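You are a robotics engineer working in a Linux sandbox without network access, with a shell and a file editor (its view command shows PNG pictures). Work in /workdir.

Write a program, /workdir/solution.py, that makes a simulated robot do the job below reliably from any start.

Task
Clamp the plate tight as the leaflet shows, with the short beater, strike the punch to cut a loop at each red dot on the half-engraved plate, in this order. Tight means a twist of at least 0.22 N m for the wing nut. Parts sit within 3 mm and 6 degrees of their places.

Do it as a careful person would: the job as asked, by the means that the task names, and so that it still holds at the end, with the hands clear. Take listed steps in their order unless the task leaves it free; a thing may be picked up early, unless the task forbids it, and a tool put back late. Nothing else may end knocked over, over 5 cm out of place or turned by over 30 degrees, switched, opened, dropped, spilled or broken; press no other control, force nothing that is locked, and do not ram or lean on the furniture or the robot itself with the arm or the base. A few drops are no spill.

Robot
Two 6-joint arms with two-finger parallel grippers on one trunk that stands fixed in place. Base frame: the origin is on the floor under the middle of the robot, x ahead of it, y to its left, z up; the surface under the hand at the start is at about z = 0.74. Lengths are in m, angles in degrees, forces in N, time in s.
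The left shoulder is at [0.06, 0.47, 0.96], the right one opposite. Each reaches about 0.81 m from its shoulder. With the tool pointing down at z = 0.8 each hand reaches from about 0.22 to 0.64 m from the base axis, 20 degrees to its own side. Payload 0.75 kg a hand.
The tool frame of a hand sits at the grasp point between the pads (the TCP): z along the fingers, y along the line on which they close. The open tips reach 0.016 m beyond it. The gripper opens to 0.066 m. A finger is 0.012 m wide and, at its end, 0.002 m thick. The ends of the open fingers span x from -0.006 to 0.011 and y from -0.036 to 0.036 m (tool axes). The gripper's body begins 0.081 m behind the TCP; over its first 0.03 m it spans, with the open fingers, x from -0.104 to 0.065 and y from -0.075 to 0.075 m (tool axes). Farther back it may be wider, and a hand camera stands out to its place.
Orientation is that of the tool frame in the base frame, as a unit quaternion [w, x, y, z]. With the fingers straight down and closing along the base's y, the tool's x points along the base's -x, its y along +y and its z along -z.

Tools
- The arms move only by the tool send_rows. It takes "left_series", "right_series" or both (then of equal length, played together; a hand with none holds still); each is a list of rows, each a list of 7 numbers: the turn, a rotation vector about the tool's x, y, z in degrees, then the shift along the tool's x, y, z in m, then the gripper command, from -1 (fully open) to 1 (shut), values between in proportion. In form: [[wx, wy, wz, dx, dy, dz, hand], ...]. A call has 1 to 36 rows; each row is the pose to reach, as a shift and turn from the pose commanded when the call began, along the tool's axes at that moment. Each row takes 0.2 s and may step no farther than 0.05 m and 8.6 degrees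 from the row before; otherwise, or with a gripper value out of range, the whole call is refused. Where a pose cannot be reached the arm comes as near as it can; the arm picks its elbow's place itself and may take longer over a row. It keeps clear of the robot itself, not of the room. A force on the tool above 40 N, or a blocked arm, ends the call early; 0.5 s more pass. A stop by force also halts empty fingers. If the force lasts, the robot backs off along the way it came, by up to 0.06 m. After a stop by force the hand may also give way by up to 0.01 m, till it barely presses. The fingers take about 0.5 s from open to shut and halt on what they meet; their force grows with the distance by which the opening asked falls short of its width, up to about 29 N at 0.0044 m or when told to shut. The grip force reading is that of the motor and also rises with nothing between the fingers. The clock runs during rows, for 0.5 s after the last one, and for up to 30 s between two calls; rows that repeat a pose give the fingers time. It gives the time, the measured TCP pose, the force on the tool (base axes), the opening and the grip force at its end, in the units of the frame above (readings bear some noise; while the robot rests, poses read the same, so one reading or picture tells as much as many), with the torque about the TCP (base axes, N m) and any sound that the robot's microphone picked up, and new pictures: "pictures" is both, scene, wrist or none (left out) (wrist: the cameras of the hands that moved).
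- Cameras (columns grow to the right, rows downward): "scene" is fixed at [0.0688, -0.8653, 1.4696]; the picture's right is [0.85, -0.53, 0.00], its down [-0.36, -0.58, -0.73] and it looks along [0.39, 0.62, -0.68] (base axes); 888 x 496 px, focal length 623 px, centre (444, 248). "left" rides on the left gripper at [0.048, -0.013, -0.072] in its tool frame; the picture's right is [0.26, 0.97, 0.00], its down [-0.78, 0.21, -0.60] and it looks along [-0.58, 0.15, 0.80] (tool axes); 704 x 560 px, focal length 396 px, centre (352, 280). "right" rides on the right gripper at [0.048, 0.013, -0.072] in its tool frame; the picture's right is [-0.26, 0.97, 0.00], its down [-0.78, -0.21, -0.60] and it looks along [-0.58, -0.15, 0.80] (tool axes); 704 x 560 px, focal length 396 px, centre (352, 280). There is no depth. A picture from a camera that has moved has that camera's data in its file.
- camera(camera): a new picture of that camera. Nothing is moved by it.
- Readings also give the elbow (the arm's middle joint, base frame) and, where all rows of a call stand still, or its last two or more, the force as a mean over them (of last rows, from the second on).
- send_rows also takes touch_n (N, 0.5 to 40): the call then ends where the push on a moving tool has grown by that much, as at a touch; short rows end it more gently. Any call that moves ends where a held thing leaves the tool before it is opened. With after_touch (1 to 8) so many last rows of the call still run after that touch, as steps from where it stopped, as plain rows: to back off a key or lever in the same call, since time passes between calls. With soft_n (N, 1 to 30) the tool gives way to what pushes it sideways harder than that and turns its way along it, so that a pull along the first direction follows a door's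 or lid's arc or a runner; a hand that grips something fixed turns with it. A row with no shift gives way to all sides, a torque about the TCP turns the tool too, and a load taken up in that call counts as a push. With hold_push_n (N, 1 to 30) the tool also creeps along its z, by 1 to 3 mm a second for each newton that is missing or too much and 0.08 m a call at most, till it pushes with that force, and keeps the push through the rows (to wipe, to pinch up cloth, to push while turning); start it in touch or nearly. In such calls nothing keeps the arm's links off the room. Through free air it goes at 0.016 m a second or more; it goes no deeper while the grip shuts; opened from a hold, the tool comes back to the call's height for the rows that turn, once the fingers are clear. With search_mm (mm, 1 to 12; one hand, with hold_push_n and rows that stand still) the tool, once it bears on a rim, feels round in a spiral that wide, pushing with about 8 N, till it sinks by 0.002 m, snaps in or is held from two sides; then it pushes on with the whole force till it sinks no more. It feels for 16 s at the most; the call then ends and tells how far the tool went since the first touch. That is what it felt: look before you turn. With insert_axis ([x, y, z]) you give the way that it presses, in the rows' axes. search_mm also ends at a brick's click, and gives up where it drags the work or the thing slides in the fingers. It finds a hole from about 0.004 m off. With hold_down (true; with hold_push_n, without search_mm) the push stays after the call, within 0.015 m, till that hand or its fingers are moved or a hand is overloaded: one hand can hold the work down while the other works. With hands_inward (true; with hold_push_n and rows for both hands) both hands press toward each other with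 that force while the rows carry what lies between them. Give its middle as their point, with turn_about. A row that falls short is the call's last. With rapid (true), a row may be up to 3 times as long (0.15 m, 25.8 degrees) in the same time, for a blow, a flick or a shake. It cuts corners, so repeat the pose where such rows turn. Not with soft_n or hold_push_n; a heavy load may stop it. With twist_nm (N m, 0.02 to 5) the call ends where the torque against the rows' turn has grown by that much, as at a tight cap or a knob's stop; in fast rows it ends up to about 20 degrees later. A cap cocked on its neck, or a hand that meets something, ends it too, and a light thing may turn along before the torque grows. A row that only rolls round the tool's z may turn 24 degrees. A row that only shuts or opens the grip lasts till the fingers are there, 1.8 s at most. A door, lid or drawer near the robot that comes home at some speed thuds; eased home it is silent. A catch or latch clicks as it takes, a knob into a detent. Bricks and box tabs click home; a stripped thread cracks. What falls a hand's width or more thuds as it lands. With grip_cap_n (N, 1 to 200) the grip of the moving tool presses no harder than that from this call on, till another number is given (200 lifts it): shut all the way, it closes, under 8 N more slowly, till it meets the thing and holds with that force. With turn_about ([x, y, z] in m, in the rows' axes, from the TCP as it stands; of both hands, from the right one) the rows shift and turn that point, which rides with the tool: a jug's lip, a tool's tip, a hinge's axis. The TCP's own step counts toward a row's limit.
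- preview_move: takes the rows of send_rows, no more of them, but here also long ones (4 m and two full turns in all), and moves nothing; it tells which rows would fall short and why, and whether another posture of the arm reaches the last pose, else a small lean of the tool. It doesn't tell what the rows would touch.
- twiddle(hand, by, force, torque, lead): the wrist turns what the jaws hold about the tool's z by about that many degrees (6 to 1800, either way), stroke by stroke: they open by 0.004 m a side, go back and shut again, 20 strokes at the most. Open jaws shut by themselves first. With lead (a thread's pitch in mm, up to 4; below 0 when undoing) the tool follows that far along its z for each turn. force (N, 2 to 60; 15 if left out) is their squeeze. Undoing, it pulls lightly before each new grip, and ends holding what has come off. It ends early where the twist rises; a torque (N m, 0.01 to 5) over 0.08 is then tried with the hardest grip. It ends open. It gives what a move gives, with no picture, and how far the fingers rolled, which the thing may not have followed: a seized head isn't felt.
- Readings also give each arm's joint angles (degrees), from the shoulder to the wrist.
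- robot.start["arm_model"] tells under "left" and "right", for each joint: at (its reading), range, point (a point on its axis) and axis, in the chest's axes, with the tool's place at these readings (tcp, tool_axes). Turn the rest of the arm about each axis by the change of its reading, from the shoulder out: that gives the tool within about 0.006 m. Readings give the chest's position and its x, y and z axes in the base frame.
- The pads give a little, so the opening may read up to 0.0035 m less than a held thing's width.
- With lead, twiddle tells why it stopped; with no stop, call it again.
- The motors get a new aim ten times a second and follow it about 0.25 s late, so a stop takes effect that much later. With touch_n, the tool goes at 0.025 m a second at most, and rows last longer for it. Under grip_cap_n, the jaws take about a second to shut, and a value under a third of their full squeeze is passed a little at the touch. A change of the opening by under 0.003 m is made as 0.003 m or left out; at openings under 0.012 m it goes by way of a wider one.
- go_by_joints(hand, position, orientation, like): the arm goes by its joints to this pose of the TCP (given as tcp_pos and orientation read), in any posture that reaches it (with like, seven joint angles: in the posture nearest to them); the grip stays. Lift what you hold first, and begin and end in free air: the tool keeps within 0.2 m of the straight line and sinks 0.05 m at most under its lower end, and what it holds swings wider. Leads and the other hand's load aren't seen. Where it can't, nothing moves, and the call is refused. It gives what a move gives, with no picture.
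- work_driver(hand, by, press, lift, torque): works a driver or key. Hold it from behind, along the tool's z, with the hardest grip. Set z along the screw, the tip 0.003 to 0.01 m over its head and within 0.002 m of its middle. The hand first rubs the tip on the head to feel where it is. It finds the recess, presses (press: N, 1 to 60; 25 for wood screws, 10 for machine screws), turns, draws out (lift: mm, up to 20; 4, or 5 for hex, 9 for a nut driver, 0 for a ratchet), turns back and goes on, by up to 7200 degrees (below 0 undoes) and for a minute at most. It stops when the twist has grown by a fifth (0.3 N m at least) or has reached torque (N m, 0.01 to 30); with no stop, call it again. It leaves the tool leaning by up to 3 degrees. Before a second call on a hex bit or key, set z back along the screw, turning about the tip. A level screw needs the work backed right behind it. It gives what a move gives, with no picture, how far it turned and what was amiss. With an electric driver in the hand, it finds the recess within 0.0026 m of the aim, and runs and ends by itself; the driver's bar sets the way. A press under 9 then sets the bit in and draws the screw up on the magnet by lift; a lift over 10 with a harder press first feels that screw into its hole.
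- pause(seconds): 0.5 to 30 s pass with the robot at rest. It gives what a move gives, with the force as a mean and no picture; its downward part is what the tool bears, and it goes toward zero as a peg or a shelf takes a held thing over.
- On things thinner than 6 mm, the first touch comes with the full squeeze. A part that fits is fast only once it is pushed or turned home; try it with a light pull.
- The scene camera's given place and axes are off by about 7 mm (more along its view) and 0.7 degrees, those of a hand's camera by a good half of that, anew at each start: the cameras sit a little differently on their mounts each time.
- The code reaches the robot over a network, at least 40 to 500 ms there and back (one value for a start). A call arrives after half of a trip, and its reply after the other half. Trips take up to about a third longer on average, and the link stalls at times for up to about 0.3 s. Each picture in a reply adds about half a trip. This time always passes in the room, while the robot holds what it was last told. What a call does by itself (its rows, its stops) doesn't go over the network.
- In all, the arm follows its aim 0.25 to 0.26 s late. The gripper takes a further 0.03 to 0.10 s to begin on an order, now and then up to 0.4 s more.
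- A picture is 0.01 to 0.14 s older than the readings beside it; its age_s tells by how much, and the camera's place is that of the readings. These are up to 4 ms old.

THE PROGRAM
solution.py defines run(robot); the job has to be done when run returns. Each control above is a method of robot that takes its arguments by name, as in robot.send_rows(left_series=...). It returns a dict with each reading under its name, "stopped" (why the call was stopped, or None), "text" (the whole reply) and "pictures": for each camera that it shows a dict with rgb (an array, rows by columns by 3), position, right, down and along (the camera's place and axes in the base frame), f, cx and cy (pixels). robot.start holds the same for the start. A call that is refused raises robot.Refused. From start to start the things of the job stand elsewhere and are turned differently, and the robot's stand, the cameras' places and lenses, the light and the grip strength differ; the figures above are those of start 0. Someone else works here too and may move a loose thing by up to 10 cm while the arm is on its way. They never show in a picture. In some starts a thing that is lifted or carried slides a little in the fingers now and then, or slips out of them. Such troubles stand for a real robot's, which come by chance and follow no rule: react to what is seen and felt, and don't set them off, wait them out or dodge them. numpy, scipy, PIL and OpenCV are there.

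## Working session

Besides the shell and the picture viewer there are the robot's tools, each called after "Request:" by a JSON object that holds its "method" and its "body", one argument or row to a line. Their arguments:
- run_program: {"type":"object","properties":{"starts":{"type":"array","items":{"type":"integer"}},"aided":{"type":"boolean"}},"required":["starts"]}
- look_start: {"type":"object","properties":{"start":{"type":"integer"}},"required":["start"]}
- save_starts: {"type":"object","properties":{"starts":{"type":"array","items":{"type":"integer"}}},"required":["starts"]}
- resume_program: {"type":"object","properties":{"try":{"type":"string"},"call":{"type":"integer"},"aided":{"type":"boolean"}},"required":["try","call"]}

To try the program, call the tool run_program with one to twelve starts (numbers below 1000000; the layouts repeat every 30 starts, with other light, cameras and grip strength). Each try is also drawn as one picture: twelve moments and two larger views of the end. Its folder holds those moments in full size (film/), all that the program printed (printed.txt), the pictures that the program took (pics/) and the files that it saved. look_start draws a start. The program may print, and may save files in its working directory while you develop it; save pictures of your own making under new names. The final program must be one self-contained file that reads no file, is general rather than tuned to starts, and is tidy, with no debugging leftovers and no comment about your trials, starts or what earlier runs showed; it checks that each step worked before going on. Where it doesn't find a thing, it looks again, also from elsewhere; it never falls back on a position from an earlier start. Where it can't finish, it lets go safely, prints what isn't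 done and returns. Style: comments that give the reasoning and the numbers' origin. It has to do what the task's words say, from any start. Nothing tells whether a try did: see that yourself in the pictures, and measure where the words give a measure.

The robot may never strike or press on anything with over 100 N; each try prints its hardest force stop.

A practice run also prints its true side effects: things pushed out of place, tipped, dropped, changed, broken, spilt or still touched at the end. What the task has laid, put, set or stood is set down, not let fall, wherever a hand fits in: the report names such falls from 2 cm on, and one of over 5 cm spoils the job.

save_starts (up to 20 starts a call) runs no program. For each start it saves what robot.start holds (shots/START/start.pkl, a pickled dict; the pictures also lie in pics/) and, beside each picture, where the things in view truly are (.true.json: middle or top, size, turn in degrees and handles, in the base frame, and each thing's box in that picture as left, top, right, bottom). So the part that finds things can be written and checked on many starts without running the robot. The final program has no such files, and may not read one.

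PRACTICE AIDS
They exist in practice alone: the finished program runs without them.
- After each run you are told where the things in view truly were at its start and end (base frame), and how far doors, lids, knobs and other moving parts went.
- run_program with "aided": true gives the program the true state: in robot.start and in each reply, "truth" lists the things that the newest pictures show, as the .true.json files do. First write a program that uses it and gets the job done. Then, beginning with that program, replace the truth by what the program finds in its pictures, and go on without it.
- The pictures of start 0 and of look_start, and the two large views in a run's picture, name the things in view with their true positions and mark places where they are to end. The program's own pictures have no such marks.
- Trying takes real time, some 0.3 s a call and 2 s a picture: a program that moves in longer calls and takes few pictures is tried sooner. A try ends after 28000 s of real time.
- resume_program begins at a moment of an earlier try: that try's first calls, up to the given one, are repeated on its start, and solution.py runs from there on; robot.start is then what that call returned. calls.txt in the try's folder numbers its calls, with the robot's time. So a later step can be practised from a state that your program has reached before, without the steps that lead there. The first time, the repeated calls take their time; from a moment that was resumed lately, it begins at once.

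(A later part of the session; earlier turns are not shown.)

```bash
cd /workdir; cat src/75_handle.py src/78_build.py
```

```text
# ----------------------------------------------------------------------------------------------
# Taking and putting. The hand's camera sees both the part and its place, so what is corrected
# is the gap between the two, in which the arm's own errors cancel.
# ----------------------------------------------------------------------------------------------

def imagined(arm, tool, opening):
    """The view that a hand's camera would have from a tool pose; only its geometry is of use."""
    view = copy.copy(arm.view)
    view.tool, view.camera, view.opening = tool, tool @ arm.mount, opening
    return view


def lookout(shop, arm, thing, tool, terrain):
    """A posture a little back from and over a tool pose, with a good view of a thing."""
    best, best_score = None, -np.inf
    opening = arm.opening if arm.hold else MAX_OPENING
    skin = hand_skin(arm, opening)
    others, top = shop.solids(thing.middle, thing), apply(thing.pose, thing.shape.corners)[:, 2].max()
    # A hand that lies nearly level with its camera underneath has to bow to see the table.
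    for bow in (0, 25, 45):
        for back, up in itertools.product((0, 0.025, 0.05, 0.08), (0.02, 0.04, 0.07, 0.1, 0.13)):
            q = posture(arm.side, shift(up * EZ) @ tool @ shift(0, 0, -back) @ turn(1, bow), ik(arm.side, tool))
            T = fk(arm.side, q)
            # The hand stays above the thing's top, in case it has been moved under it.
            if terrain.gap(terrain.wide, T[None], skin)[0] > 4 * MM and apply(T, skin)[:, 2].min() > top + 3 * MM:
                view = imagined(arm, T, opening)
                points = apply(thing.pose, outline(view, thing.shape, thing.pose, 12)[0])
                score = (view.inside(view.project(points), 15) & ~view.hidden(points, others)).mean() - 2 * (back + up)
                if score > best_score:
                    best, best_score = q, score
        if best_score > 0.4:
            break
    if best is None:
        raise Failed(f"there is no room to look at the {thing.name}")
    return best


def refit(shop, views, thing, stray=6, reaches=(22, 14, 8, 5, 3, 3)):
    """Fits a thing that stands on a level top to new views of it."""
    spin = 0.01 if thing.name in ("anvil", "ring", "post", "stand", "punch") else stray
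    lean = 3 if thing.name == "punch" else 0.5  # it has that much play in its stand
    return fit_shape(views, thing.shape, thing.pose, freedom([stray, stray, 1.5], [lean, lean, spin]),
                     reaches, shop.solids(thing.middle, thing))


class Hold:
    """A thing in a hand. `grip` is the tool's pose in the thing's frame."""

    def __init__(self, shop, arm, thing, kind, grip):
        self.shop, self.arm, self.thing, self.kind, self.grip = shop, arm, thing, kind, grip
        self.skin = np.concatenate([cover(solid, 8 * MM) for solid in thing.shape.solids])
        self.origin = thing.pose                # where it was taken

    @property
    def pose(self):
        return self.arm.tool @ inv(self.grip)

    @property
    def load(self):
        """Points of the thing in the tool's frame."""
        return apply(inv(self.grip), self.skin)

    @property
    def firm(self):
        """Whether the thing still keeps the fingers apart; the pads give by up to 3.5 mm."""
        return self.arm.opening > self.kind.width * 0.6 - 2 * MM

    def check(self):
        if not self.firm:
            raise Lost(f"the {self.thing.name} is not in the hand")

    def measure(self, view):
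        """Sees how the thing sits in the fingers: it can slide along the pads and pivot between them."""
        self.check()
        guess = view.tool @ inv(self.grip)
        # The fit turns the thing about its own origin, so the pivot between the pads is moved there.
        A = np.eye(6)
        A[:3, 3:] = np.cross(np.eye(3), pos(view.tool) - pos(guess)).T * -1
        prior = freedom(*self.kind.play, view.tool)
        fits = []
        for pivot, slide in [(0, 0)] + [(a, 0) for a in (-4, 4, -8, 8, -12, 12, -17, 17, -22, 22)] + [(0, 5), (0, 10)]:
            start = shift(-slide * MM * EZ) @ view.tool @ turn(1, pivot) @ inv(self.grip)
            fits.append(fit_shape([view], self.kind.held_shape, start, A.T @ prior @ A, (24, 16, 10, 6, 4, 3, 3)))
            if fits[-1].match > 0.65:
                break
        # Only a clearly better fit is believed over the one that stays near the last grip.
        fit = max(fits, key=lambda fit: fit.match + 0.15 * (fit is fits[0]))
        if fit.match > 0.45:
            self.grip = inv(fit.pose) @ view.tool
        return fit

    def carry(self, pose):
        """Takes the thing to a pose in free air."""
        goal = posture(self.arm.side, pose @ self.grip, self.arm.q, pos(inv(self.grip)))
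        self.shop.travel(self.arm, goal)
        self.check()

    def line_up(self, pose, height, tolerance=0.6 * MM):
        return self.arm.line_up(pose @ self.grip, height, pos(inv(self.grip)), tolerance)

    def above(self, pose):
        """How far the thing is over a pose, where the fingers hold it."""
        return self.arm.tool[2, 3] - (pose @ self.grip)[2, 3]

    def release(self, rise=0.04):
        arm = self.arm
        self.thing.pose = self.pose
        arm.load = 0.0
        arm.relax()
        arm.set_grip(self.kind.loose)
        arm.hold = None
        arm.rise(rise)


def take(shop, thing, move, lift=0.03, views=()):
    """Takes a thing as planned, after a last look at it. If that upsets the plan, it gives None."""
    arm, kind, terrain = shop.arms[move.side], move.kind, shop.terrain()
    tool = move.start @ move.grip
    arm.open_to(MAX_OPENING)
    shop.travel(arm, lookout(shop, arm, thing, tool, terrain), terrain)
    view = arm.look()
    fit = refit(shop, [view, *views], thing)
    dbg("take", thing, view, fit)
    if fit.match < 0.45:
        raise Moved(thing)
    change = fit.pose @ inv(thing.pose)
    thing.pose = change @ move.start
    if np.linalg.norm(pos(change @ tool) - pos(tool)) > 7 * MM or abs(heading(change[:3, 0])) > 8:
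        return None
    tool = change @ tool
    above = shift(0.03 * EZ) @ tool
    arm.open_to(kind.wide)
    hover = arm.dipped(posture(arm.side, tool, arm.q), -7 * MM)
    arm.follow(arm.line(arm.tool, above) + arm.line(above, fk(arm.side, hover)), 0.012)
    arm.descend(arm.line_up(tool, 7 * MM, tolerance=1.2 * MM))
    dbg("at", untwist(arm.tool @ inv(tool))[3:] * 57, (pos(arm.tool) - pos(tool)) * 1e3)
    arm.set_grip(0)
    arm.hold = Hold(shop, arm, thing, kind, inv(thing.pose) @ arm.tool)
    dbg("width", arm.opening)
    arm.hold.check()
    arm.load = kind.mass
    arm.rise(lift, 0.01)
    arm.hold.check()
    return arm.hold


def set_down(hold, pose, settle=np.eye(4)):
    """Puts a thing down on a level top; `settle` is how it will move once it is let go."""
    arm, thing = hold.arm, hold.thing
    hold.carry(shift(0.02 * EZ) @ pose)
    if hold.kind.exact:
        view = arm.look()
        fit = hold.measure(view)
        dbg("held", hold.thing, view, fit)
    arm.descend(hold.line_up(pose, 8 * MM, 3 * MM), 2.5 * MM)
    dbg("down", hold.above(pose) * 1e3)
    hold.release()
    thing.pose = shift((pos(thing.pose) - pos(pose)) * [1, 1, 0]) @ settle @ pose
    if not hold.kind.exact:
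        hold.shop.find_again(thing)


def align(hold, goal, entry):
    """Brings a thing just over its place (block frame) by sight. Gives that place as this arm sees it,
    and the posture in which the thing enters it."""
    shop, arm, thing = hold.shop, hold.arm, hold.thing
    site, spread = shop.block, inv(freedom([2.5] * 3, [0.5] * 3))
    hold.carry(shift((entry + 0.03) * EZ) @ site @ goal)
    for k in range(4):
        view = arm.look()
        held = hold.measure(view)
        others = shop.solids(hold.pose[:3, 3], thing, block=False) + [(s, hold.pose) for s in thing.shape.solids]
        fit = fit_shape([view], BLOCK_CLOSE, site, inv(spread), (12, 8, 5, 3, 3), others)
        if fit.match > 0.45:
            site, spread = fit.pose, inv(fit.information)
        spread = spread + inv(freedom([0.4] * 3, [0.1] * 3))
        before = arm.q
        landing = hold.line_up(shift(max(entry - MM, 0) * EZ) @ site @ goal, (7 if entry else 11) * MM)
        dbg("align", thing, view, held, fit, pos(inv(shop.block) @ site) * 1e3, pos(inv(hold.grip)) * 1e3)
        if k and abs(arm.q - before).max() < 0.6:
            break
    return site @ goal, landing


def press_to(hold, seat, depth):
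    """Pushes a thing down till it is no more than `depth` over its seat, feeling round if it catches."""
    for radius in (1.5, 2.5, 3.5, 4.5):
        dbg("press", hold.above(seat) * 1e3, depth * 1e3, hold.arm.force, (pos(hold.pose) - pos(seat))[:2] * 1e3)
        if hold.above(seat) < depth:
            return True
        hold.arm.stir(radius * MM)
    return hold.above(seat) < depth


def insert(hold, goal, entry):
    """Puts a thing into its place; `entry` is the height over that at which it could catch on a rim."""
    arm = hold.arm
    for attempt in range(4):
        seat, landing = align(hold, goal, entry)
        # 5 mm of overtravel press with 5 to 15 N, depending on the arm's reach.
        arm.descend(landing, np.clip(entry, 2.5 * MM, 5 * MM))
        entered = not entry or press_to(hold, seat, max(entry - 2.8 * MM, 2.2 * MM))
        while entry and entered and hold.above(seat) > 1.2 * MM:
            before = hold.above(seat)
            down = min(before + 3 * MM, 8 * MM)
            arm.drive(arm.q, arm.line(arm.tool, shift(0, 0, -down) @ arm.tool, 0.004), 0.003)
            entered = press_to(hold, seat, max(before - 2 * MM, 2.8 * MM))
            if before < 3.5 * MM:
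                break
        if entered:
            dbg("seat", hold.above(seat) * 1e3, arm.force)
            return hold.release()
        arm.rise(entry + 0.01 - hold.above(seat), 0.006)
    raise Failed(f"the {hold.thing.name} does not go into its place")


def inspect(shop, arm, thing, play):
    """Sees how a thing sits on the block, by fitting both to the same views; gives its pose there.

    `play`: mm by which its place lets it stray sideways.
    """
    arm.open_to(MAX_OPENING)
    pose, seen = thing.pose, 0
    prior = freedom([play, play, 3], [3, 3, 5 if LOOKS[thing.name].period else 0.01])
    for swing in (None, 0, 60, -60):
        for view in [arm.look()] if swing is None else shop.peek(arm, thing.middle, 0.2, swing, 10):
            site = fit_shape([view], BLOCK_CLOSE, shop.block, freedom([2] * 3, [0.4] * 3), (10, 7, 5, 3, 3),
                             shop.solids(thing.middle, block=False))
            error = site.pose @ inv(shop.block) if site.match > 0.4 else np.eye(4)
            fit = fit_shape([view], thing.shape, error @ pose, prior, (14, 9, 6, 4, 3, 3), shop.solids(thing.middle, thing))
            spread = np.sqrt(np.diag(inv(fit.information)))
            dbg("inspect", thing, view, fit, site, spread * ([1e3] * 3 + [57] * 3))
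            if fit.match > 0.45:
                pose, prior, seen = inv(error) @ fit.pose, fit.information, seen + 1
                if spread[:3].max() < 1.1 * MM and spread[5] < np.radians(2):
                    thing.pose = pose
                    return inv(shop.block) @ pose
    if seen < 2:
        raise Lost(f"the {thing.name} is not seen in its place")
    thing.pose = pose
    return inv(shop.block) @ pose


# ----------------------------------------------------------------------------------------------
# Putting the clamp together
# ----------------------------------------------------------------------------------------------

def get_clear(shop, trouble):
    """After a stop or a slip: lifts the hands that are down at work. Gives the things that are missing."""
    note("trouble:", trouble)
    dbg("TROUBLE", trouble)
    dropped = [trouble.thing] if isinstance(trouble, Moved) else []
    for arm in shop.arms.values():
        with contextlib.suppress(Lost, Stopped):
            arm.send([arm.command] * 3)         # the fingers get time to shut on nothing
        if arm.hold and not arm.hold.firm:
            dropped.append(arm.hold.thing)
            arm.hold.thing.pose = arm.hold.pose
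            arm.hold, arm.load = None, 0.0
            dbg("dropped", dropped[-1], arm.look(), pos(dropped[-1].pose), tru(shop, arm, dropped[-1].name))
        if arm.tool[2, 3] < TABLE + 0.2 and arm is not shop.waiting:
            with contextlib.suppress(Lost, Stopped):
                arm.rise(0.04)
    return dropped


def recover(shop, thing, trouble):
    """Gets back to empty hands, and to knowing where a thing is."""
    for attempt in range(3):
        get_clear(shop, trouble)
        try:
            for arm in shop.arms.values():
                if arm.hold:
                    return set_down(arm.hold, arm.hold.origin)
            return shop.find_again(thing)
        except (Lost, Stopped) as again:
            trouble = again
    raise Failed(f"trouble with a {thing.name}: {trouble}")


def start_station(shop, thing, terrain):
    kind = KINDS[thing.name]
    return Station(kind, thing.pose, terrain, (kind.width, kind.wide))


def fetch(shop, thing):
    """Brings a part that is too far or too cramped for a square grip to an easier spot."""
    move = plan_fetch(KINDS[thing.name], thing.pose, shop.terrain(thing), shop.terrain(), shop.block, shop.rng)
    if move is None:
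        return False
    dbg("fetch", thing, move.side, move.cost, pos(move.start), pos(move.end))
    hold = take(shop, thing, move)
    if hold:
        set_down(hold, move.end, move.settle)
    return True


def fetch_early(shop, places):
    """Fetches the parts that the finished clamp would shut off, while the block is still bare."""
    clamp = [(KINDS[place.name].shape, shop.block @ place.pose) for place in places]
    for thing in [t for t in shop.things if t.name in ("post", "strap", "nut")]:
        for attempt in range(3):
            if start_station(shop, thing, Terrain(shop.standing(thing) + clamp)).least < 3:
                break
            try:
                if not fetch(shop, thing):
                    break
            except (Lost, Stopped) as trouble:
                recover(shop, thing, trouble)


def goal_station(shop, place, thing):
    kind, (poses, slack) = KINDS[place.name], place.choices()
    for aim in (1, 0):                          # parts are put by sight, and may brush a stud if need be
        goal = Station(kind, shop.block @ poses, Terrain(shop.standing(thing), aim), (kind.width, kind.loose), slack)
        if np.isfinite(goal.least):
            return goal
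    raise Failed(f"no hand reaches the place of a {place.name}")


def fit_part(shop, place):
    """Brings a part into its place and sees that it sits there."""
    kind = KINDS[place.name]
    spare = [t for t in shop.things if t.name == place.name and not t.placed]
    goal = goal_station(shop, place, spare[0])
    starts = [start_station(shop, t, shop.terrain(t)) for t in spare]
    thing = spare[np.argmin([min(Move(kind, start, goal).cost, start.least + 10) for start in starts])]
    for attempt in range(14):
        try:
            terrain = shop.terrain(thing)
            start = start_station(shop, thing, terrain)
            move = np.isfinite(start.least) and plan_move(kind, start, goal_station(shop, place, thing), terrain, shop.block, shop.rng)
            if not move:
                if not fetch(shop, thing):
                    raise Failed(f"no hand can take a {thing.name}")
                continue
            dbg("plan", thing, move.side, move.settle is None, move.cost, move.total, move.searched,
                int(angle_between((move.start @ move.grip)[:3, 2], -EZ)), int(angle_between((move.end @ move.grip)[:3, 2], -EZ)))
            hold = take(shop, thing, move)
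            if hold and move.settle is not None:
                set_down(hold, move.end, move.settle)
            elif hold:
                end = inv(shop.block) @ move.end
                insert(hold, end, place.entry + place.pose[2, 3] - end[2, 3])
                thing.pose = shift(0, 0, place.pose[2, 3] - end[2, 3]) @ move.end
                if place.met_by(inspect(shop, hold.arm, thing, 0.8 if place.entry else 3)):
                    place.thing, thing.placed = thing, True
                    return
        except (Lost, Stopped) as trouble:
            recover(shop, thing, trouble)
    raise Failed(f"a {place.name} does not stay in its place")
```

```bash
cd /workdir; cat src/80_screw.py src/dev_t.py src/dev_util.py src/dev_r.py
```

```text
# ----------------------------------------------------------------------------------------------
# Turning the wing nuts. No hand can stand upright over the far stud, so none is turned in a
# grip: the half-open fingers are set down between the wings and rolled like a fork, which drives
# the nut even from a slant, as a universal joint does.
# ----------------------------------------------------------------------------------------------

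FORK_OPENING, FORK_HEIGHT = 27 * MM, 13.5 * MM  # clear of the hub, and well within the wings' span
RUN_DOWN = 2130                                 # degrees from where a nut hangs to where it meets the strap
STIFFNESS = 0.014                               # N m for each degree beyond that, at the most
# Readings of the twist. Up to 0.2 N m of it is friction in the wrist and between fork and wings,
# and a slanted fork passes on 0.8 of the rest or more; so TIGHT leaves the nut 0.28 N m at least.
SNUG, TIGHT = 0.3, 0.55
# Of a stroke's 224 degrees the first 44 take up the slack, so it ends as it began, half a turn on.
STROKE = 112
ROLL = np.array([0, 0, 0, 0, 0, 1.0])


class Fork:
    """Works one nut. `turned` counts the degrees that it may have gone at the most; `borne` is the
    highest twist read on it so far."""

    def __init__(self, shop, nut):
        self.shop, self.nut, self.turned, self.borne = shop, nut, 0.0, 0.0
        self.stud = pos(nut.pose)[:2]
        terrain, ways = shop.terrain(), []
        for side, slant in itertools.product(SIDES, range(0, 46, 2)):
            self.axes = pointing(heading(pos(nut.pose) - SHOULDER[side]), slant)
            room = joint_room(ik(side, shift(0, 0, [0, 0.04]) @ self.pose(0))).min()
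            if room > 2 and terrain.gap(terrain.wide, self.pose(np.arange(-125, 126, 10)), BODY_SKIN).min() > 0:
                ways.append((slant / 25 + np.exp(-room / 8), side, slant, self.axes))
        if not ways:
            raise Failed("no hand reaches a nut to turn it")
        _, side, slant, self.axes = min(ways)
        self.arm = shop.arms[side]
        # So high that the lower finger tip passes 7 mm over the wings.
        self.lift = NUT.corners[:, 2].max() - FORK_HEIGHT + FORK_OPENING / 2 * np.sin(np.radians(slant)) + 7 * MM
        dbg("fork", side, slant)

    @property
    def foot(self):
        return self.shop.block[2, 3] + np.interp(self.turned, [0, RUN_DOWN], [NUT_LOOSE, STRAP_TOP]) * MM

    def pose(self, roll):
        return shift(*self.stud, self.foot + FORK_HEIGHT) @ self.axes @ turn(2, roll) @ shift(0, 0, -TIP)

    def miss(self):
        return pos((self.arm.tool - self.pose(0)) @ shift(TIP * EZ))

    def roll_to(self, roll, **options):
        goal = self.arm.aim + ROLL * (roll - self.arm.aim[5])
        for _ in range(4):
            # The robot takes a nut that both fingers press on for a held thing, and stops as they part.
            with contextlib.suppress(Lost):
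                return self.arm.ease([goal], 0.055, hold=0, **options)

    def sight(self):
        """Sees where the nut is for this arm and how its wings stand; gives its height over the strap."""
        shop, arm, nut = self.shop, self.arm, self.nut
        terrain, others = shop.terrain(), shop.solids(nut.middle, nut)
        guess = shift(*pos(nut.pose)[:2], self.foot) @ turn(2, heading(nut.pose[:3, 0]))
        arm.open_to(MAX_OPENING)
        for roll in (0, -60, 60):
            shop.travel(arm, lookout(shop, arm, nut, self.pose(roll), terrain), terrain)
            view = arm.look()
            fit = max((fit_shape([view], NUT, guess @ turn(2, a), freedom([2.5] * 3, [1, 1, 15]),
                                 (22, 14, 8, 5, 3, 3), others) for a in range(0, 180, 30)), key=lambda fit: fit.match)
            dbg("see", nut, view, fit, pos(inv(shop.block) @ fit.pose) * 1e3, heading(fit.pose[:3, 0]))
            if fit.match > 0.5:
                self.stud = pos(fit.pose)[:2]
                nut.pose = shift(pos(guess)) @ turn(2, heading(fit.pose[:3, 0]))
                return fit.pose[2, 3] - shop.block[2, 3] - STRAP_TOP * MM
        raise Failed("a nut is not seen on its stud")

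    def enter(self):
        """Comes down midway between the wings."""
        arm, rolls = self.arm, np.arange(-125, 55, 3.0)
        self.sight()
        roll = rolls[np.argmin(abs(self.pose(rolls)[:, :3, 1] @ self.nut.pose[:3, 0]))]
        arm.open_to(FORK_OPENING)
        self.shop.travel(arm, arm.dipped(ik(arm.side, self.pose(roll)), -self.lift), margin=0)
        arm.descend(arm.line_up(self.pose(roll), self.lift, TIP * EZ, MM), speed=0.008)
        self.down, self.level = arm.aim * (1 - ROLL), self.foot

    def swing_back(self):
        """Lifts out, rolls back and comes down again, as much lower as the nut has gone."""
        arm = self.arm
        if -arm.twist > SNUG / 2:
            self.roll_to(STROKE - 15)
        down = arm.dipped(self.down, self.level - self.foot)
        ups = [arm.dipped(down, -k * self.lift) for k in (0, 0.3, 0.65, 1, 1)]
        arm.ease([q + ROLL * (STROKE - 15) for q in ups] + [q - ROLL * STROKE for q in ups[::-1]], 0.055)

    def stroke(self, twist):
        """Rolls to the stroke's end, or till the reading has reached `twist`; tells whether it has."""
        arm, start = self.arm, self.arm.aim[5]
        if self.turned + STROKE - start < RUN_DOWN:
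            self.roll_to(STROKE, twist_nm=TIGHT)
        log = []
        while arm.aim[5] < STROKE - 1 and -arm.twist < twist:
            # A nut that already bears a twist gives that at once when the slack is taken up.
            step = (twist - max(abs(arm.twist), self.borne)) / STIFFNESS
            self.roll_to(min(arm.aim[5] + max(step, 6), STROKE))
            self.borne = max(self.borne, -arm.twist)
            log.append(-arm.twist)
        self.turned += max(arm.q[5] - start - (2 * STROKE - 180), 0)
        dbg("stroke", int(self.turned), int(start), int(arm.q[5]), self.miss() * 1e3, np.array(log))
        return -arm.twist >= twist

    def leave(self):
        self.roll_to(self.arm.q[5] - 20)
        with contextlib.suppress(Lost):
            self.arm.rise(self.lift + 0.01)

    def tighten(self, twist):
        """Turns the nut till it lies on the strap and takes this twist."""
        inside = False
        for _ in range(30):
            try:
                if not inside:
                    self.enter()
                # Fingers that stay high have come down on a wing.
                inside = self.miss()[2] < 8 * MM
                if not inside:
                    dbg("high", self.miss() * 1e3)
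                    self.arm.rise(self.lift)
                elif not self.stroke(twist):
                    self.swing_back()
                else:
                    self.leave()
                    inside = False
                    # Seen from close by, a nut looks up to 2.5 mm higher than it is.
                    if self.turned > RUN_DOWN - 200 and self.sight() < 4 * MM:
                        return
            except (Stopped, Lost) as trouble:
                note("trouble:", trouble)
                dbg("TROUBLE", trouble)
                self.leave()
                inside = False
        raise Failed("a nut does not get tight")


def tighten_clamp(shop, nuts):
    """All nuts are run down before any is tightened, so that the plate is not tipped."""
    forks = [Fork(shop, nut) for nut in nuts]
    for fork in forks[:-1]:
        fork.tighten(SNUG)
    for fork in forks[::-1]:
        fork.tighten(TIGHT)

RUN_DOWN=2130
class Winding:
    def __init__(self, shop, nut):
        self.shop, self.nut, self.turned = shop, nut, 0.0
        self.stud = pos(nut.pose)[:2]
        self.arm = arm = shop.arms[min(SIDES, key=lambda side: np.linalg.norm(nut.middle - SHOULDER[side]))]
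        self.outward = heading(nut.middle - SHOULDER[arm.side])
        for self.share, self.slant in [(1, 0)] + [(share, slant) for share in (1, 0.85, 0.7, 0.55) for slant in range(34, 53 - int(9*share))]:
            if joint_room(ik(arm.side, self.pose(46)) - [0, -1.5, 10, 0, 0, 0]) > 0: break
        self.span = 90 if self.slant else 180
        self.wings=0
        dbg('winding', arm.side, self.share, self.slant)
    @property
    def foot(self):
        return self.shop.block[2, 3] + np.interp(self.turned, [0, RUN_DOWN], [NUT_LOOSE, STRAP_TOP]) * MM
    def pose(self, angle, depth=8*MM):
        roll = np.degrees(np.arctan(np.tan(np.radians((1 - self.share) * angle)) / np.cos(np.radians(self.slant))))
        return shift(*self.stud, self.foot + 19*MM) @ pointing(self.outward + self.share * angle, self.slant) @ turn(2, -roll) @ shift(0, 0, -depth)
    def arc(self, a, b, depth, up=0):
        return [posture(self.arm.side, shift(0,0,up)@self.pose(x, depth), self.arm.q) for x in np.linspace(a,b,2+int(abs(a-b)/(7.6 if self.slant else 200)))[1:]]
    @property
    def angle(self): return wrap(heading(self.arm.tool[:3,1])-90-self.outward)
    def miss(self,angle,depth): return pos((self.arm.tool-self.pose(angle,depth))@shift(0,0,.01))*1e3
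    def sight(self):
        shop, arm, nut = self.shop, self.arm, self.nut
        terrain = shop.terrain()
        arm.open_to(MAX_OPENING)
        shop.travel(arm, lookout(shop, arm, nut, self.pose(20), terrain), terrain)
        self.glance(range(0,180,30))
    def glance(self,turns=(0,25,-25)):
        shop, arm, nut = self.shop, self.arm, self.nut
        view=arm.look(); guess=shift(*self.stud,self.foot)@turn(2,self.wings)
        fit = max((fit_shape([view], NUT, guess @ turn(2, a), freedom([2.5] * 3, [1, 1, 15]),
                             (22, 14, 8, 5, 3, 3), shop.solids(nut.middle, nut)) for a in turns), key=lambda fit: fit.match)
        dbg("glance", nut, view, fit, (pos(fit.pose)-pos(guess)) * 1e3, 'wings %.0f %.0f'%(wrap(self.wings,180),wrap(heading(fit.pose[:3, 0]),180)),tru(shop,arm,'nut',nut.middle),tru(shop,arm,'strap',nut.middle))
        if fit.match<.4: raise Failed('no nut')
        self.stud = pos(fit.pose)[:2]; change=wrap(heading(fit.pose[:3, 0])-self.wings,180)
        self.wings+=change
        if self.turned: self.turned-=change
    def state(self,angle,depth):
        a=self.arm; M=np.array(a.reply[a.side+'_ft_torque'])
        return 'd%.0f %.0f lag %.1f w %.1f Mz %.2f M6 %.2f M %s F %s miss %s dq %s'%(depth*1e3,angle,self.angle-angle,a.opening*1e3,M[2],a.twist,M[:2],a.force,self.miss(angle,depth).round(1),a.q-a.aim)
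    def choose(self):
        w=self.wings-self.outward
        if not self.slant: return wrap(w-90-20,180)+20, 8*MM
        start=wrap(w-8,90)+8
        return min(start,50), (14 if abs(wrap(w-start,180))<1 else 5)*MM
    def stroke(self, step, limit=1.0):
        arm=self.arm; up=.016 if self.slant else 0
        arm.open_to(.058)
        start,depth=self.choose()
        arm.follow(self.arc(self.angle,self.angle,depth,up)+self.arc(self.angle,start,depth,up),.03)
        self.glance()
        start,depth=self.choose()
        if abs(start-self.angle)>5: arm.follow(self.arc(self.angle,start,depth,up),.03)
        if self.slant or abs(self.miss(start,depth)).max()>2.5:
            arm.descend(arm.line_up(self.pose(start,depth),.012,.01*EZ,2*MM),speed=.006)
        arm.set_grip(0)
        dbg('grip',self.state(start,depth))
        log=[]; a=start; stop=False; last=-self.span/2
        while a>last and not stop:
            b=max(a-step,last)
            if a>3 and b<0 and self.slant: b=0
            try:
                if self.slant: arm.ease(self.arc(a,b,depth,-.003*(self.turned<200)),.02)
                else: arm.ease([arm.aim+ROLL*(a-b)],.05)
            except (Stopped,Lost) as e: dbg('STOP',e); stop=True
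            a=b; log.append((arm.reply[arm.side+'_ft_torque'][2],self.angle-a,arm.opening*1e3,self.miss(a,depth)[2]))
            if self.turned>2000-self.span or self.turned<100: dbg('  turn',self.state(a,depth))
            stop|=abs(arm.reply[arm.side+'_ft_torque'][2])>limit
        end=self.angle
        if stop: arm.relax()
        with contextlib.suppress(Lost): arm.set_grip(.058)
        self.wings-=start-end; self.turned+=start-end
        dbg('stroke',int(self.turned),np.array(log)[:,0],np.array(log)[:,3].round(0))
        return stop




_send=Arm.send
def send(self,poses,**o):
    r=_send(self,poses,**o)
    c=ik(self.side,self.command)
    LOG('   rows %d cmd %s motors-cmd %s F %s'%(len(poses),c.round(1),(self.motors-c).round(2),self.force))
    return r
def run(robot):
    robot=Counting(robot)
    shop=load_state(robot,'/workdir/runs/044_start98/state_p11.pkl')
    for a in shop.arms.values(): a.read(robot.start)
    nut=sorted(shop.named('nut'),key=lambda t:-t.pose[0,3])[0]
    w=Winding(shop,nut); w.sight(); Arm.send=send
    for k in range(6): w.stroke(23,limit=2)


import pickle
np.set_printoptions(linewidth=200, suppress=True, precision=2)
def draw(view, things, scale=1, crop=None, size=None):
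    """things: list of (shape, T). returns BGR image"""
    im = np.clip(view.image, 0, 255).astype(np.uint8)[:, :, ::-1].copy()
    o = np.zeros(2)
    if crop is not None:
        c = view.project(np.asarray(crop[0], float)[None])[0]; w = int(crop[1] * view.f / np.linalg.norm(crop[0] - pos(view.camera)))
        o = np.clip(np.round(c - w), -5000, 5000); M = np.float32([[1, 0, -o[0]], [0, 1, -o[1]]]); im = cv2.warpAffine(im, M, (2 * w, 2 * w))
        scale = (size or 400) / (2 * w)
    im = cv2.resize(im, None, fx=scale, fy=scale, interpolation=cv2.INTER_CUBIC if scale > 1 else cv2.INTER_AREA)
    for shape, T in things:
        P, n, c = outline(view, shape, T, 4.0)
        if not len(P): continue
        W = apply(T, P); hid = view.hidden(W)
        for uv, h in zip(view.project(W), hid):
            x = ((uv - o + .5) * scale - .5) * 16
            if abs(x).max() < 1e6: cv2.circle(im, (int(x[0]), int(x[1])), 14, (0, 0, 255) if h else (0, 255, 0), -1, cv2.LINE_AA, 4)
    return im
def mont(ims, cols, scale=1.0):
    ims = [cv2.resize(i, None, fx=scale, fy=scale, interpolation=cv2.INTER_AREA) for i in ims]
    h = max(i.shape[0] for i in ims); w = max(i.shape[1] for i in ims); rows = (len(ims) + cols - 1) // cols
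    M = np.zeros((rows * h, cols * w, 3), np.uint8)
    for k, i in enumerate(ims): M[k // cols * h:k // cols * h + i.shape[0], k % cols * w:k % cols * w + i.shape[1]] = i
    return M
class FakeArm:
    pass
def pack(v):
    return dict(side=v.arm.side, motors=v.motors, opening=v.opening, rgb=v.rgb, f=v.f, c=v.centre, offsets=v.arm.offsets.copy(), mount=v.arm.mount.copy())
def unpack(d, cal=None):
    a = FakeArm(); a.side, a.motors, a.opening = d['side'], d['motors'], d['opening']
    a.offsets, a.mount = (d['offsets'], d['mount']) if cal is None else cal[d['side']]
    return View(a, dict(rgb=d['rgb'], f=d['f'], cx=d['c'][0] + .5, cy=d['c'][1] + .5))
_vinit = View.__init__
def _init(self, arm, picture):
    _vinit(self, arm, picture); self.rgb = picture['rgb']
View.__init__ = _init
NAMES={'round anvil':('anvil',ANVIL),'leather ring':('ring',RING),'half-engraved plate':('plate',PLATE),'heel post':('post',POST),'clamp strap':('strap',STRAP),'wing nut':('nut',NUT),'short beater':('beater',BEATER),'teal punch':('punch',PUNCH),'punch stand':('stand',STAND),'leaflet':('leaflet',LEAFLET)}
def truth_pose(t):
    n,sh=NAMES[t['name']]
    return n,sh,shift(t['centre'])@turn(2,t['yaw']+(90 if n in('plate','leaflet') else 0))@turn(0,t['tilt'] if n!='punch' else 0)@shift(-sh.middle)
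DBG={'n':0,'calls':0}; SEEN=set()
class Counting:
    def __init__(s,r): s.r=r
    def __getattr__(s,n):
        a=getattr(s.r,n)
        if n in('send_rows','go_by_joints','camera','pause','twiddle','preview_move'):
            def f(**k):
                DBG['calls']+=1; r=a(**k); DBG['t']=r.get('time_s',0) if isinstance(r,dict) else 0
                for l in r.get('text','').split('\n'):
                    if 'sound' in l.lower() or 'hear' in l.lower(): LOG('SOUND '+l)
                    elif not l.startswith(('time_s','left','right','chest')) and l.strip() not in ('','done','Done.'):
                        key=''.join(c for c in l if c.isalpha())
                        if key not in SEEN or 'short' in l or 'reach' in l: LOG('TEXT '+l)
                        SEEN.add(key)
                return r
            return f
        return a
def dbg(tag,*a):
    out=[tag]; view=None; th=None; things=[]
    for x in a:
        if isinstance(x,View): view=x
        elif isinstance(x,Thing): th=x; out.append(x.name)
        elif isinstance(x,tuple) and isinstance(x[-1],Fit): out.append('m%.2f/%d'%(x[1].match,x[1].count)); things.append((x[0],x[1].pose))
        elif isinstance(x,Fit):
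            out.append('m%.2f/%d'%(x.match,x.count)); things.append((BLOCK if things or th is None else th.shape,x.pose))
            if len(things)==1 and th is not None and tag=='take': out.append(str(((pos(x.pose)-pos(th.pose))*1e3).round(1)))
        elif isinstance(x,float): out.append('%.4g'%x)
        else: out.append(str(x))
    if view is not None:
        DBG['n']+=1; out.append('#%d'%DBG['n']); cv2.imwrite('d%03d.jpg'%DBG['n'],draw(view,things),[1,88])
    LOG(' '.join(out))
def LOG(s):
    with open('log.txt','a') as f: f.write('[%d %.0fs] %s\n'%(DBG['calls'],DBG.get('t',0),s))
def save_state(shop,name):
    rs=[(a,a.robot) for a in shop.arms.values()]
    for a,r in rs: a.robot=None
    import io
    pickle.dump((shop_state(shop),dict(DBG)),open('state_%s.pkl'%name,'wb'))
    for a,r in rs: a.robot=r
    LOG('STATE %s at call %d'%(name,DBG['calls']))
def shop_state(shop):
    arms={s:{k:v for k,v in a.__dict__.items() if k not in('view','reply','robot','hold')} for s,a in shop.arms.items()}
    for s,a in shop.arms.items(): arms[s]['held']=a.hold and (shop.things.index(a.hold.thing),a.hold.grip)
    c=shop.calibration
    return dict(arms=arms,views={s:pack(a.view) for s,a in shop.arms.items()},cal={k:v for k,v in c.__dict__.items() if k!='arms'},things=[(t.name,t.pose,t.placed) for t in shop.things])
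SHAPES={n:s for n,s in NAMES.values()}
def load_state(robot,path):
    st,d=pickle.load(open(path,'rb')); DBG.update(d); shop=Shop.__new__(Shop); shop.arms={}
    for s,v in st['arms'].items():
        a=Arm.__new__(Arm); a.__dict__.update(v); a.robot=robot; a.hold=None; a.view=unpack(st['views'][s]); a.view.arm=a; shop.arms[s]=a
    shop.calibration=Calibration(shop.arms); shop.calibration.__dict__.update(st['cal']); shop.rng=np.random.default_rng(0); shop.things=[]; shop.in_the_way=[]; shop.waiting=None
    for n,T,p in st['things']:
        t=Thing(n,SHAPES[n],T); t.placed=p; shop.things.append(t)
    for a in shop.arms.values():
        if getattr(a,'held',None): t=shop.things[a.held[0]]; a.hold=Hold(shop,a,t,KINDS[t.name],a.held[1])
    return shop
def dev_places(shop):
    places=leaflet_places()
    for p in places:
        for t in shop.things:
            if t.name==p.name and t.placed and np.linalg.norm(pos(shop.block@p.pose)-pos(t.pose))<.02: p.thing=t
    return places
def tru(shop,a,name,near=None):
    out=[]
    for t in a.reply.get('truth',[]):
        if NAMES.get(t['name'],[0])[0]==name and (near is None or np.linalg.norm(t['centre']-near)<.04):
            out.append('%s y%s t%s'%((apply(inv(shop.block),np.array([t['centre']]))[0]*1e3).round(1),t['yaw'],t['tilt']))
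    return ' '.join(out)

import traceback
_run,_fit,_tight,_fe,_let=run,fit_part,tighten_clamp,fetch_early,let_go
def fetch_early(shop,p): save_state(shop,'cal'); _fe(shop,p); save_state(shop,'fetched')
def fit_part(shop,p):
    _fit(shop,p); save_state(shop,'p%d'%(sum(t.placed for t in shop.things)-1))
def tighten_clamp(shop,n): _tight(shop,n); save_state(shop,'tight')
def let_go(shop,c):
    save_state(shop,'last')
    if c and not c.uncut and not any(a.hold for a in shop.arms.values()):
        L=shop.arms['left']; L.open_to(MAX_OPENING); dbg('end',*shop.peek(L,c.dots[1],.2))
    _let(shop,c)
def run(robot):
    try: _run(Counting(robot))
    except Exception: LOG(traceback.format_exc()); raise
```

```bash
cd /workdir; cat src/85_strike.py
```

```text
# ----------------------------------------------------------------------------------------------
# Striking the punch. One hand holds it from the side, well under its head. The other holds the
# beater at its balance and strikes with the thick end; between blows it stands aside, and its
# camera tells where the tip is and what has become of the dot.
# ----------------------------------------------------------------------------------------------

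KINDS["punch"] = Kind("punch", PUNCH, 0.1, 11.6,
                      [(pinch((0, 0, z), 0, p, 6), abs(p - 74) / 15 + (z - 60) / 15)
                       for p in (68, 74, 80) for z in (60, 66, 72)], ROUND, play=((4, 0.5, 0.8), (1, 3, 1)))
KINDS["punch"].wide = 45 * MM                   # its head and its lean in the stand must pass too
KINDS["beater"] = Kind("beater", BEATER, 0.3, 46,
                       [(pinch((x, 0, 19), yaw, p, 4), steep(p) + abs(x - 16) / 12)
                        for p in PITCHES[:-3] for x in (10, 16, 22) for yaw in (0, 180)], np.eye(4),
                       play=((8, 2, 2), (1, 6, 1)))
KINDS["beater"].held_shape = BEATER.plain(2.5)
PUNCH_IN_GLARE = PUNCH.plain(1.2)
PUNCH_LENGTH = PUNCH.corners[:, 2].max()
FACE = turn(1, 90) @ shift(-125 * MM, 0, -21 * MM)      # the beater as it stands on its thick end
SWING = 0.16                                    # height from which it strikes


def plan_strikes(shop, punch, beater, dots, holding=None):
    """The moves that take punch and beater, unless `holding` has taken the punch already.
    Each ends at the turn in which the tool is held over the dots."""
    holder = holding.side if holding else shop.nearest_arm(punch.middle).side
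    striker = SIDES[holder == SIDES[0]]
    starts = {thing: start_station(shop, thing, shop.terrain(thing)) for thing in (punch, beater)}
    skin = np.concatenate([cover(solid, 8 * MM) for solid in BEATER.solids])

    def moves(thing, side, costs):
        """From the costs at the dots, by grip and turn: the moves, the cheapest first."""
        kind, start, k = KINDS[thing.name], starts[thing], SIDES.index(side)
        costs = costs + (start.costs[k] + kind.grip_costs)[:, None]
        for grip, spin in zip(*np.unravel_index(np.argsort(costs, None), costs.shape)):
            yield SimpleNamespace(kind=kind, side=side, grip=kind.grips[grip], cost=costs[grip, spin],
                                  start=start.poses[start.choice[k, grip]], end=ROUND[spin])

    def striking(holding, dot):
        """What each grip and turn of the beater costs with the other hand holding the punch on a dot."""
        q = ik(holder, shift(dot) @ holding.end @ holding.grip)
        terrain = Terrain(shop.standing(punch, beater) + arm_shapes(holder, q, holding.kind.width))
        kind, heads = KINDS["beater"], shift(dot + PUNCH_LENGTH * EZ) @ ROUND @ FACE
        costs = pose_costs(striker, heads @ kind.grips[:, None], terrain, (kind.width,), SWING)
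        # The beater itself has to pass that hand too, the more widely the better.
        for aside, cost in ((0, np.inf), (5, 1), (10, 0.4)):
            swayed = (shift(circle(aside * MM, 0, n=6))[:, None] @ heads).reshape(-1, 4, 4)
            costs += np.where(terrain.gap(terrain.wide, swayed, skin).reshape(6, -1).min(0) < 2 * MM, cost, 0)
        return costs

    kind = KINDS["punch"]
    tools = shift(dots)[:, None, None] @ ROUND @ kind.grips[:, None]
    costs = pose_costs(holder, tools, shop.terrain(punch, beater), (kind.width,), 0.07).max(0)
    best, best_cost = None, np.inf
    for first in [holding] if holding else itertools.islice(moves(punch, holder, costs), 12):
        if first.cost < best_cost - 0.5:
            second = next(moves(beater, striker, np.max([striking(first, dot) for dot in dots], 0)))
            if first.cost + second.cost < best_cost:
                best, best_cost = (first, second), first.cost + second.cost
    if best is None:
        raise Failed("the hands do not reach the dots with punch and beater")
    return best


def pale_lines(view, dot, others):
    """Square millimetres of thin pale lines within 16 mm of a dot. Fresh cuts are bluer than brass."""
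    chart = Chart(dot[:2] - 0.02, dot[:2] + 0.02, dot[2], MM / 3)
    F, seen = chart.lay(view)
    seen &= ~view.hidden(chart.points.reshape(-1, 3), others, 0).reshape(seen.shape)
    blue = np.where(seen, F @ np.array([1, -1 / 3, -2 / 3]), 9).astype(np.float32)
    lines = (cv2.morphologyEx(blue, cv2.MORPH_TOPHAT, disc(5)) > 0.3) & seen
    return (lines & (np.linalg.norm(chart.points - dot, axis=-1) < 16 * MM)).sum() / 9


def sight_stand(shop, arm, tool=None):
    """Sees where the punch's stand is now, from near a tool pose or else from above; gives the views."""
    stand, = shop.named("stand")
    for attempt in range(3):
        if tool is None:
            views = shop.peek(arm, stand.middle + 0.06 * EZ, 0.15, -60, 10)
        else:
            shop.travel(arm, lookout(shop, arm, stand, shift(pos(stand.pose)) @ tool, shop.terrain()))
            views = [arm.look()]
        fit = refit(shop, views, stand)
        dbg("stand", stand, *views, fit, (pos(fit.pose) - pos(stand.pose)) * 1e3)
        if fit.match > 0.45:
            stand.pose = fit.pose
            return views
        shop.find_again(stand)
    raise Failed("the punch's stand is not seen clearly")


class Chasing:
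    """Both hands at work on the clamped plate."""

    def __init__(self, shop):
        self.shop = shop
        self.plate, self.stand = shop.named("plate")[0], shop.named("stand")[0]
        self.tools = shop.named("punch")[0], shop.named("beater")[0]
        self.dots = apply(self.plate.pose, DOTS)
        self.uncut = list(range(len(DOTS)))
        self.blank = np.full(len(DOTS), np.inf)  # how much pale line each dot had before the blows
        self.holding = self.striking = None     # the plans for punch and beater
        self.homes = {}                         # where each was first taken, till it is back
        self.post = None                        # the posture in which the striking arm stands aside
        self.bias = np.zeros(3)                 # where the holding arm must aim, less where the dot is

    @property
    def punch(self):
        return self.holding and self.shop.arms[self.holding.side].hold

    @property
    def beater(self):
        return self.striking and self.shop.arms[self.striking.side].hold

    def take_punch(self):
        shop, punch = self.shop, self.tools[0]
        for attempt in range(4):
            if self.punch:
                return self.homes.setdefault("punch", self.punch.origin)
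            views = []
            if shop.in_stand(punch):
                # A second view from the side tells how far away the slim punch is.
                views = sight_stand(shop, shop.nearest_arm(self.stand.middle))
                punch.pose = self.stand.pose @ shift(PUNCH_IN_STAND * EZ)
            self.holding = plan_strikes(shop, *self.tools, self.dots)[0]
            with contextlib.suppress(Moved):
                take(shop, punch, self.holding, 0.05, views)
        raise Failed("the punch could not be taken")

    def take_beater(self):
        shop, beater = self.shop, self.tools[1]
        for attempt in range(4):
            if self.beater:
                return self.homes.setdefault("beater", self.beater.origin)
            self.striking = plan_strikes(shop, *self.tools, self.dots, self.holding)[1]
            take(shop, beater, self.striking)
        raise Failed("the beater could not be taken")

    def mind_punch(self, *poses):
        """Makes the holding arm an obstacle for the other, as it is and with the punch at these poses."""
        hold, arm = self.punch, self.punch.arm
        self.shop.waiting, self.shop.in_the_way = arm, []
        for q in [arm.q] + [ik(arm.side, T @ hold.grip) for T in poses]:
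            self.shop.in_the_way += arm_shapes(arm.side, q, arm.opening) + [(PUNCH, fk(arm.side, q) @ inv(hold.grip))]

    def screens(self):
        """What may hide the punch or the plate from the striking hand's camera."""
        return self.shop.solids(self.plate.middle, self.plate) + [
            (solid, T) for shape, T in self.shop.in_the_way if shape is not PUNCH for solid in shape.solids]

    def aside(self, dot):
        """A posture of the striking arm from which its camera sees the tip on a dot, past the beater."""
        shop, hold, n = self.shop, self.beater, 12000
        arm, terrain = hold.arm, shop.terrain()
        # Random turns of the hand, each with the dot at a random place in the upper part of the picture.
        yaw, lean, pitch, u, v, distance = shop.rng.uniform((-70, -35, -90, -0.75, -0.55, 0.13),
                                                            (70, 35, 90, 0.75, 0.1, 0.26), (n, 6)).T
        axes = turn(2, yaw) @ self.striking.end @ FACE @ self.striking.grip @ turn(0, lean) @ turn(1, pitch)
        sight = arm.mount @ shift(distance[:, None] * unit(np.c_[u, v, np.ones(n)]))
        tools = shift(dot - pos(axes @ sight)) @ axes
        marks = dot + np.r_[circle(20, 3, n=8), circle(7, 20, n=6), circle(7, 40, n=6), circle(7, 60, n=6)] * MM
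        view, seen = imagined(arm, np.eye(4), arm.opening), apply(inv(tools), marks).reshape(-1, 3)
        clear = view.inside(view.project(seen), 20) & ~view.hidden(seen, [(s, inv(hold.grip)) for s in BEATER.solids], 3 * MM)
        clear, eyes = clear.reshape(n, -1), pos(tools @ arm.mount)
        # Seen from straight above, the plate mirrors the ceiling lights.
        q = ik(arm.side, tools)
        far = abs(q - ik(arm.side, shift(dot + PUNCH_LENGTH * EZ) @ self.striking.end @ FACE @ hold.grip)).max(1)
        scores = (3 * clear.mean(1) - 5 * distance - abs(angle_between(eyes - dot, EZ) - 50) / 25
                  - np.where(joint_room(q) < 3, np.inf, 0) - (far / 90) ** 2)
        others, skin = self.screens(), hand_skin(arm, arm.opening)
        best, best_score = None, -np.inf
        for k in np.argsort(-scores):
            if scores[k] <= best_score:
                break
            if terrain.gap(terrain.wide, tools[k:k + 1], skin)[0] > 0.015:
                hidden = imagined(arm, tools[k], arm.opening).hidden(marks, others, 3 * MM)
                score = scores[k] - 3 * (hidden & clear[k]).mean() - 2 * (hidden | ~clear[k])[:8].mean()
                if score > best_score:
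                    best, best_score = q[k], score
        if best is None:
            raise Failed("there is no view of the punch's tip")
        dbg("aside", best_score, best)
        return best

    def watch(self, k):
        """A picture from aside, with the place of dot k as it shows there and what may hide things."""
        hold = self.beater
        if abs(hold.arm.q - self.post).max() > 3:
            self.shop.travel(hold.arm, self.post)
        view = hold.arm.look()
        held = hold.measure(view)
        others = self.screens() + [(solid, hold.pose) for solid in BEATER.solids]
        fit = fit_shape([view], PLATE, self.plate.pose, freedom([2, 2, 1], [0.4] * 3), (10, 7, 5, 3, 3), others)
        dbg("watch", view, (BEATER, held), (PLATE, fit), (pos(fit.pose) - pos(self.plate.pose)) * 1e3,
            untwist(self.striking.grip @ inv(hold.grip)) * ([1e3] * 3 + [57.3] * 3))
        return view, apply(fit.pose, DOTS)[k] if fit.match > 0.4 else self.dots[k], others

    def stand_punch(self, k):
        """Stands the punch on dot k."""
        hold, arm = self.punch, self.punch.arm
        view = arm.look()
        dbg("punch", view, (PUNCH, hold.measure(view)), untwist(self.holding.grip @ inv(hold.grip)) * ([1e3] * 3 + [57.3] * 3))
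        for attempt in range(10):
            goal = shift(self.dots[k] + self.bias) @ self.holding.end
            arm.descend(hold.line_up(goal, 10 * MM), 3 * MM)
            # The tip is on the plate when the hand no longer follows the shoulder's command.
            for _ in range(4):
                before = hold.above(goal)
                arm.ease([arm.dipped(arm.aim, 3 * MM)], 0.003)
                dbg("lower", before * 1e3, hold.above(goal) * 1e3)
                if before - hold.above(goal) < 1.3 * MM:
                    break
            self.mind_punch()
            view, dot, others = self.watch(k)
            guess = shift(dot - self.dots[k] - self.bias) @ hold.pose
            guess[2, 3] = dot[2]
            fit = fit_shape([view], PUNCH_IN_GLARE, guess, freedom([4, 4, 0.2], [1, 1, 0.01]), (14, 9, 6, 4, 3, 3), others)
            miss = (pos(fit.pose) - dot) * [1, 1, 0]
            dbg("tip", view, (PUNCH, fit), miss * 1e3, angle_between(fit.pose[:3, 2], EZ), (pos(hold.pose) - pos(goal)) * 1e3, arm.force, self.bias * 1e3, tru(self.shop, self.beater.arm, 'punch'))
            if fit.match > 0.45:
                self.bias = pos(hold.pose) - self.dots[k] - miss
                if np.linalg.norm(miss) < (1.3 + 0.15 * attempt) * MM:
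                    self.blank[k] = min(self.blank[k], pale_lines(view, dot, others))
                    return
            arm.rise(10 * MM, 0.006)
        raise Failed("the punch does not come to stand on its dot")

    def blow(self, beyond):
        """One blow, by the shoulder alone. The arm trails its command by a quarter of a second, so the
        command goes some way beyond the punch's head for the beater to be at speed when it gets there."""
        hold, arm = self.beater, self.beater.arm
        head = shift(pos(self.punch.pose @ shift(PUNCH_LENGTH * EZ)) - self.bias) @ self.striking.end @ FACE
        touch = posture(arm.side, head @ hold.grip, arm.q)
        top = arm.dipped(touch, -SWING)
        self.shop.travel(arm, top)
        depths = [beyond - 0.138, beyond, beyond, beyond - 0.07, -0.06]     # 0.138 is nearly a rapid row's limit
        try:
            arm.drive(top, [arm.dipped(touch, depth) for depth in depths], 0.15, rapid=True)
        except Stopped as trouble:              # the blow has landed all the same
            dbg("STOP", trouble)
            arm.follow([top], 0.03)

    def cut(self, k):
        """Strikes, harder each time, till a loop shows round dot k."""
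        goal = shift(self.dots[k] + self.bias) @ self.holding.end
        self.mind_punch(goal, shift(0.02 * EZ) @ goal)
        self.post = self.aside(self.dots[k])
        self.shop.travel(self.beater.arm, self.post)
        for beyond in (0.058, 0.068, 0.078, 0.078):
            self.stand_punch(k)
            self.blow(beyond)
            lines = pale_lines(*self.watch(k))
            dbg("blow", k, beyond, self.blank[k], lines, tru(self.shop, self.beater.arm, 'punch'), tru(self.shop, self.beater.arm, 'plate'))
            # A loop covers 85 to 130 square millimetres, the edge of the one next to it under 20.
            if lines - self.blank[k] > 35:
                self.uncut.remove(k)
            self.punch.arm.rise(0.015, 0.006)
            self.mind_punch()
            if k not in self.uncut:
                return
        raise Failed("the blows cut no loop")

    def return_punch(self):
        """Stands the punch in its stand, turned as it was."""
        shop, hold, arm = self.shop, self.punch, self.punch.arm
        shop.end_waiting()
        upright = shift(PUNCH_IN_STAND * EZ) @ turn(2, heading(self.homes["punch"][:3, 0]))
        sight_stand(shop, arm, upright @ hold.grip)
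        seat = shift(pos(self.stand.pose)) @ upright
        depth = STAND.corners[:, 2].max() - PUNCH_IN_STAND
        hold.carry(shift((depth + 0.015) * EZ) @ seat)
        hold.measure(arm.look())
        arm.descend(hold.line_up(shift(depth * EZ) @ seat, 0.01, MM))
        arm.follow(arm.line(arm.tool, shift(1.5 * MM * EZ) @ seat @ hold.grip, 0.005), 0.004)
        dbg("in stand", (pos(hold.pose) - pos(seat)) * 1e3, arm.force)
        hold.release(0.002)
        arm.set_grip(hold.kind.wide)
        arm.follow(arm.line(arm.tool, arm.tool @ shift(0, 0, -0.035)), 0.01)

    def work(self):
        """Goes on from wherever the work stands."""
        if self.uncut:
            self.take_punch()
            self.punch.carry(shift(self.dots[self.uncut[0]] + 0.03 * EZ) @ self.holding.end)
            self.mind_punch()
            self.take_beater()
            while self.uncut:
                self.cut(self.uncut[0])
        if "beater" in self.homes:
            self.take_beater()
            set_down(self.beater, self.homes["beater"])
            del self.homes["beater"]
        if "punch" in self.homes:
            self.take_punch()
            self.return_punch()
            del self.homes["punch"]

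    def finish(self):
        for attempt in range(8):
            try:
                return self.work()
            except (Lost, Stopped) as trouble:
                missing = get_clear(self.shop, trouble)
                self.shop.end_waiting()
                for thing in missing:
                    self.shop.find_again(thing)
        raise Failed("punch and beater keep slipping or catching")
```

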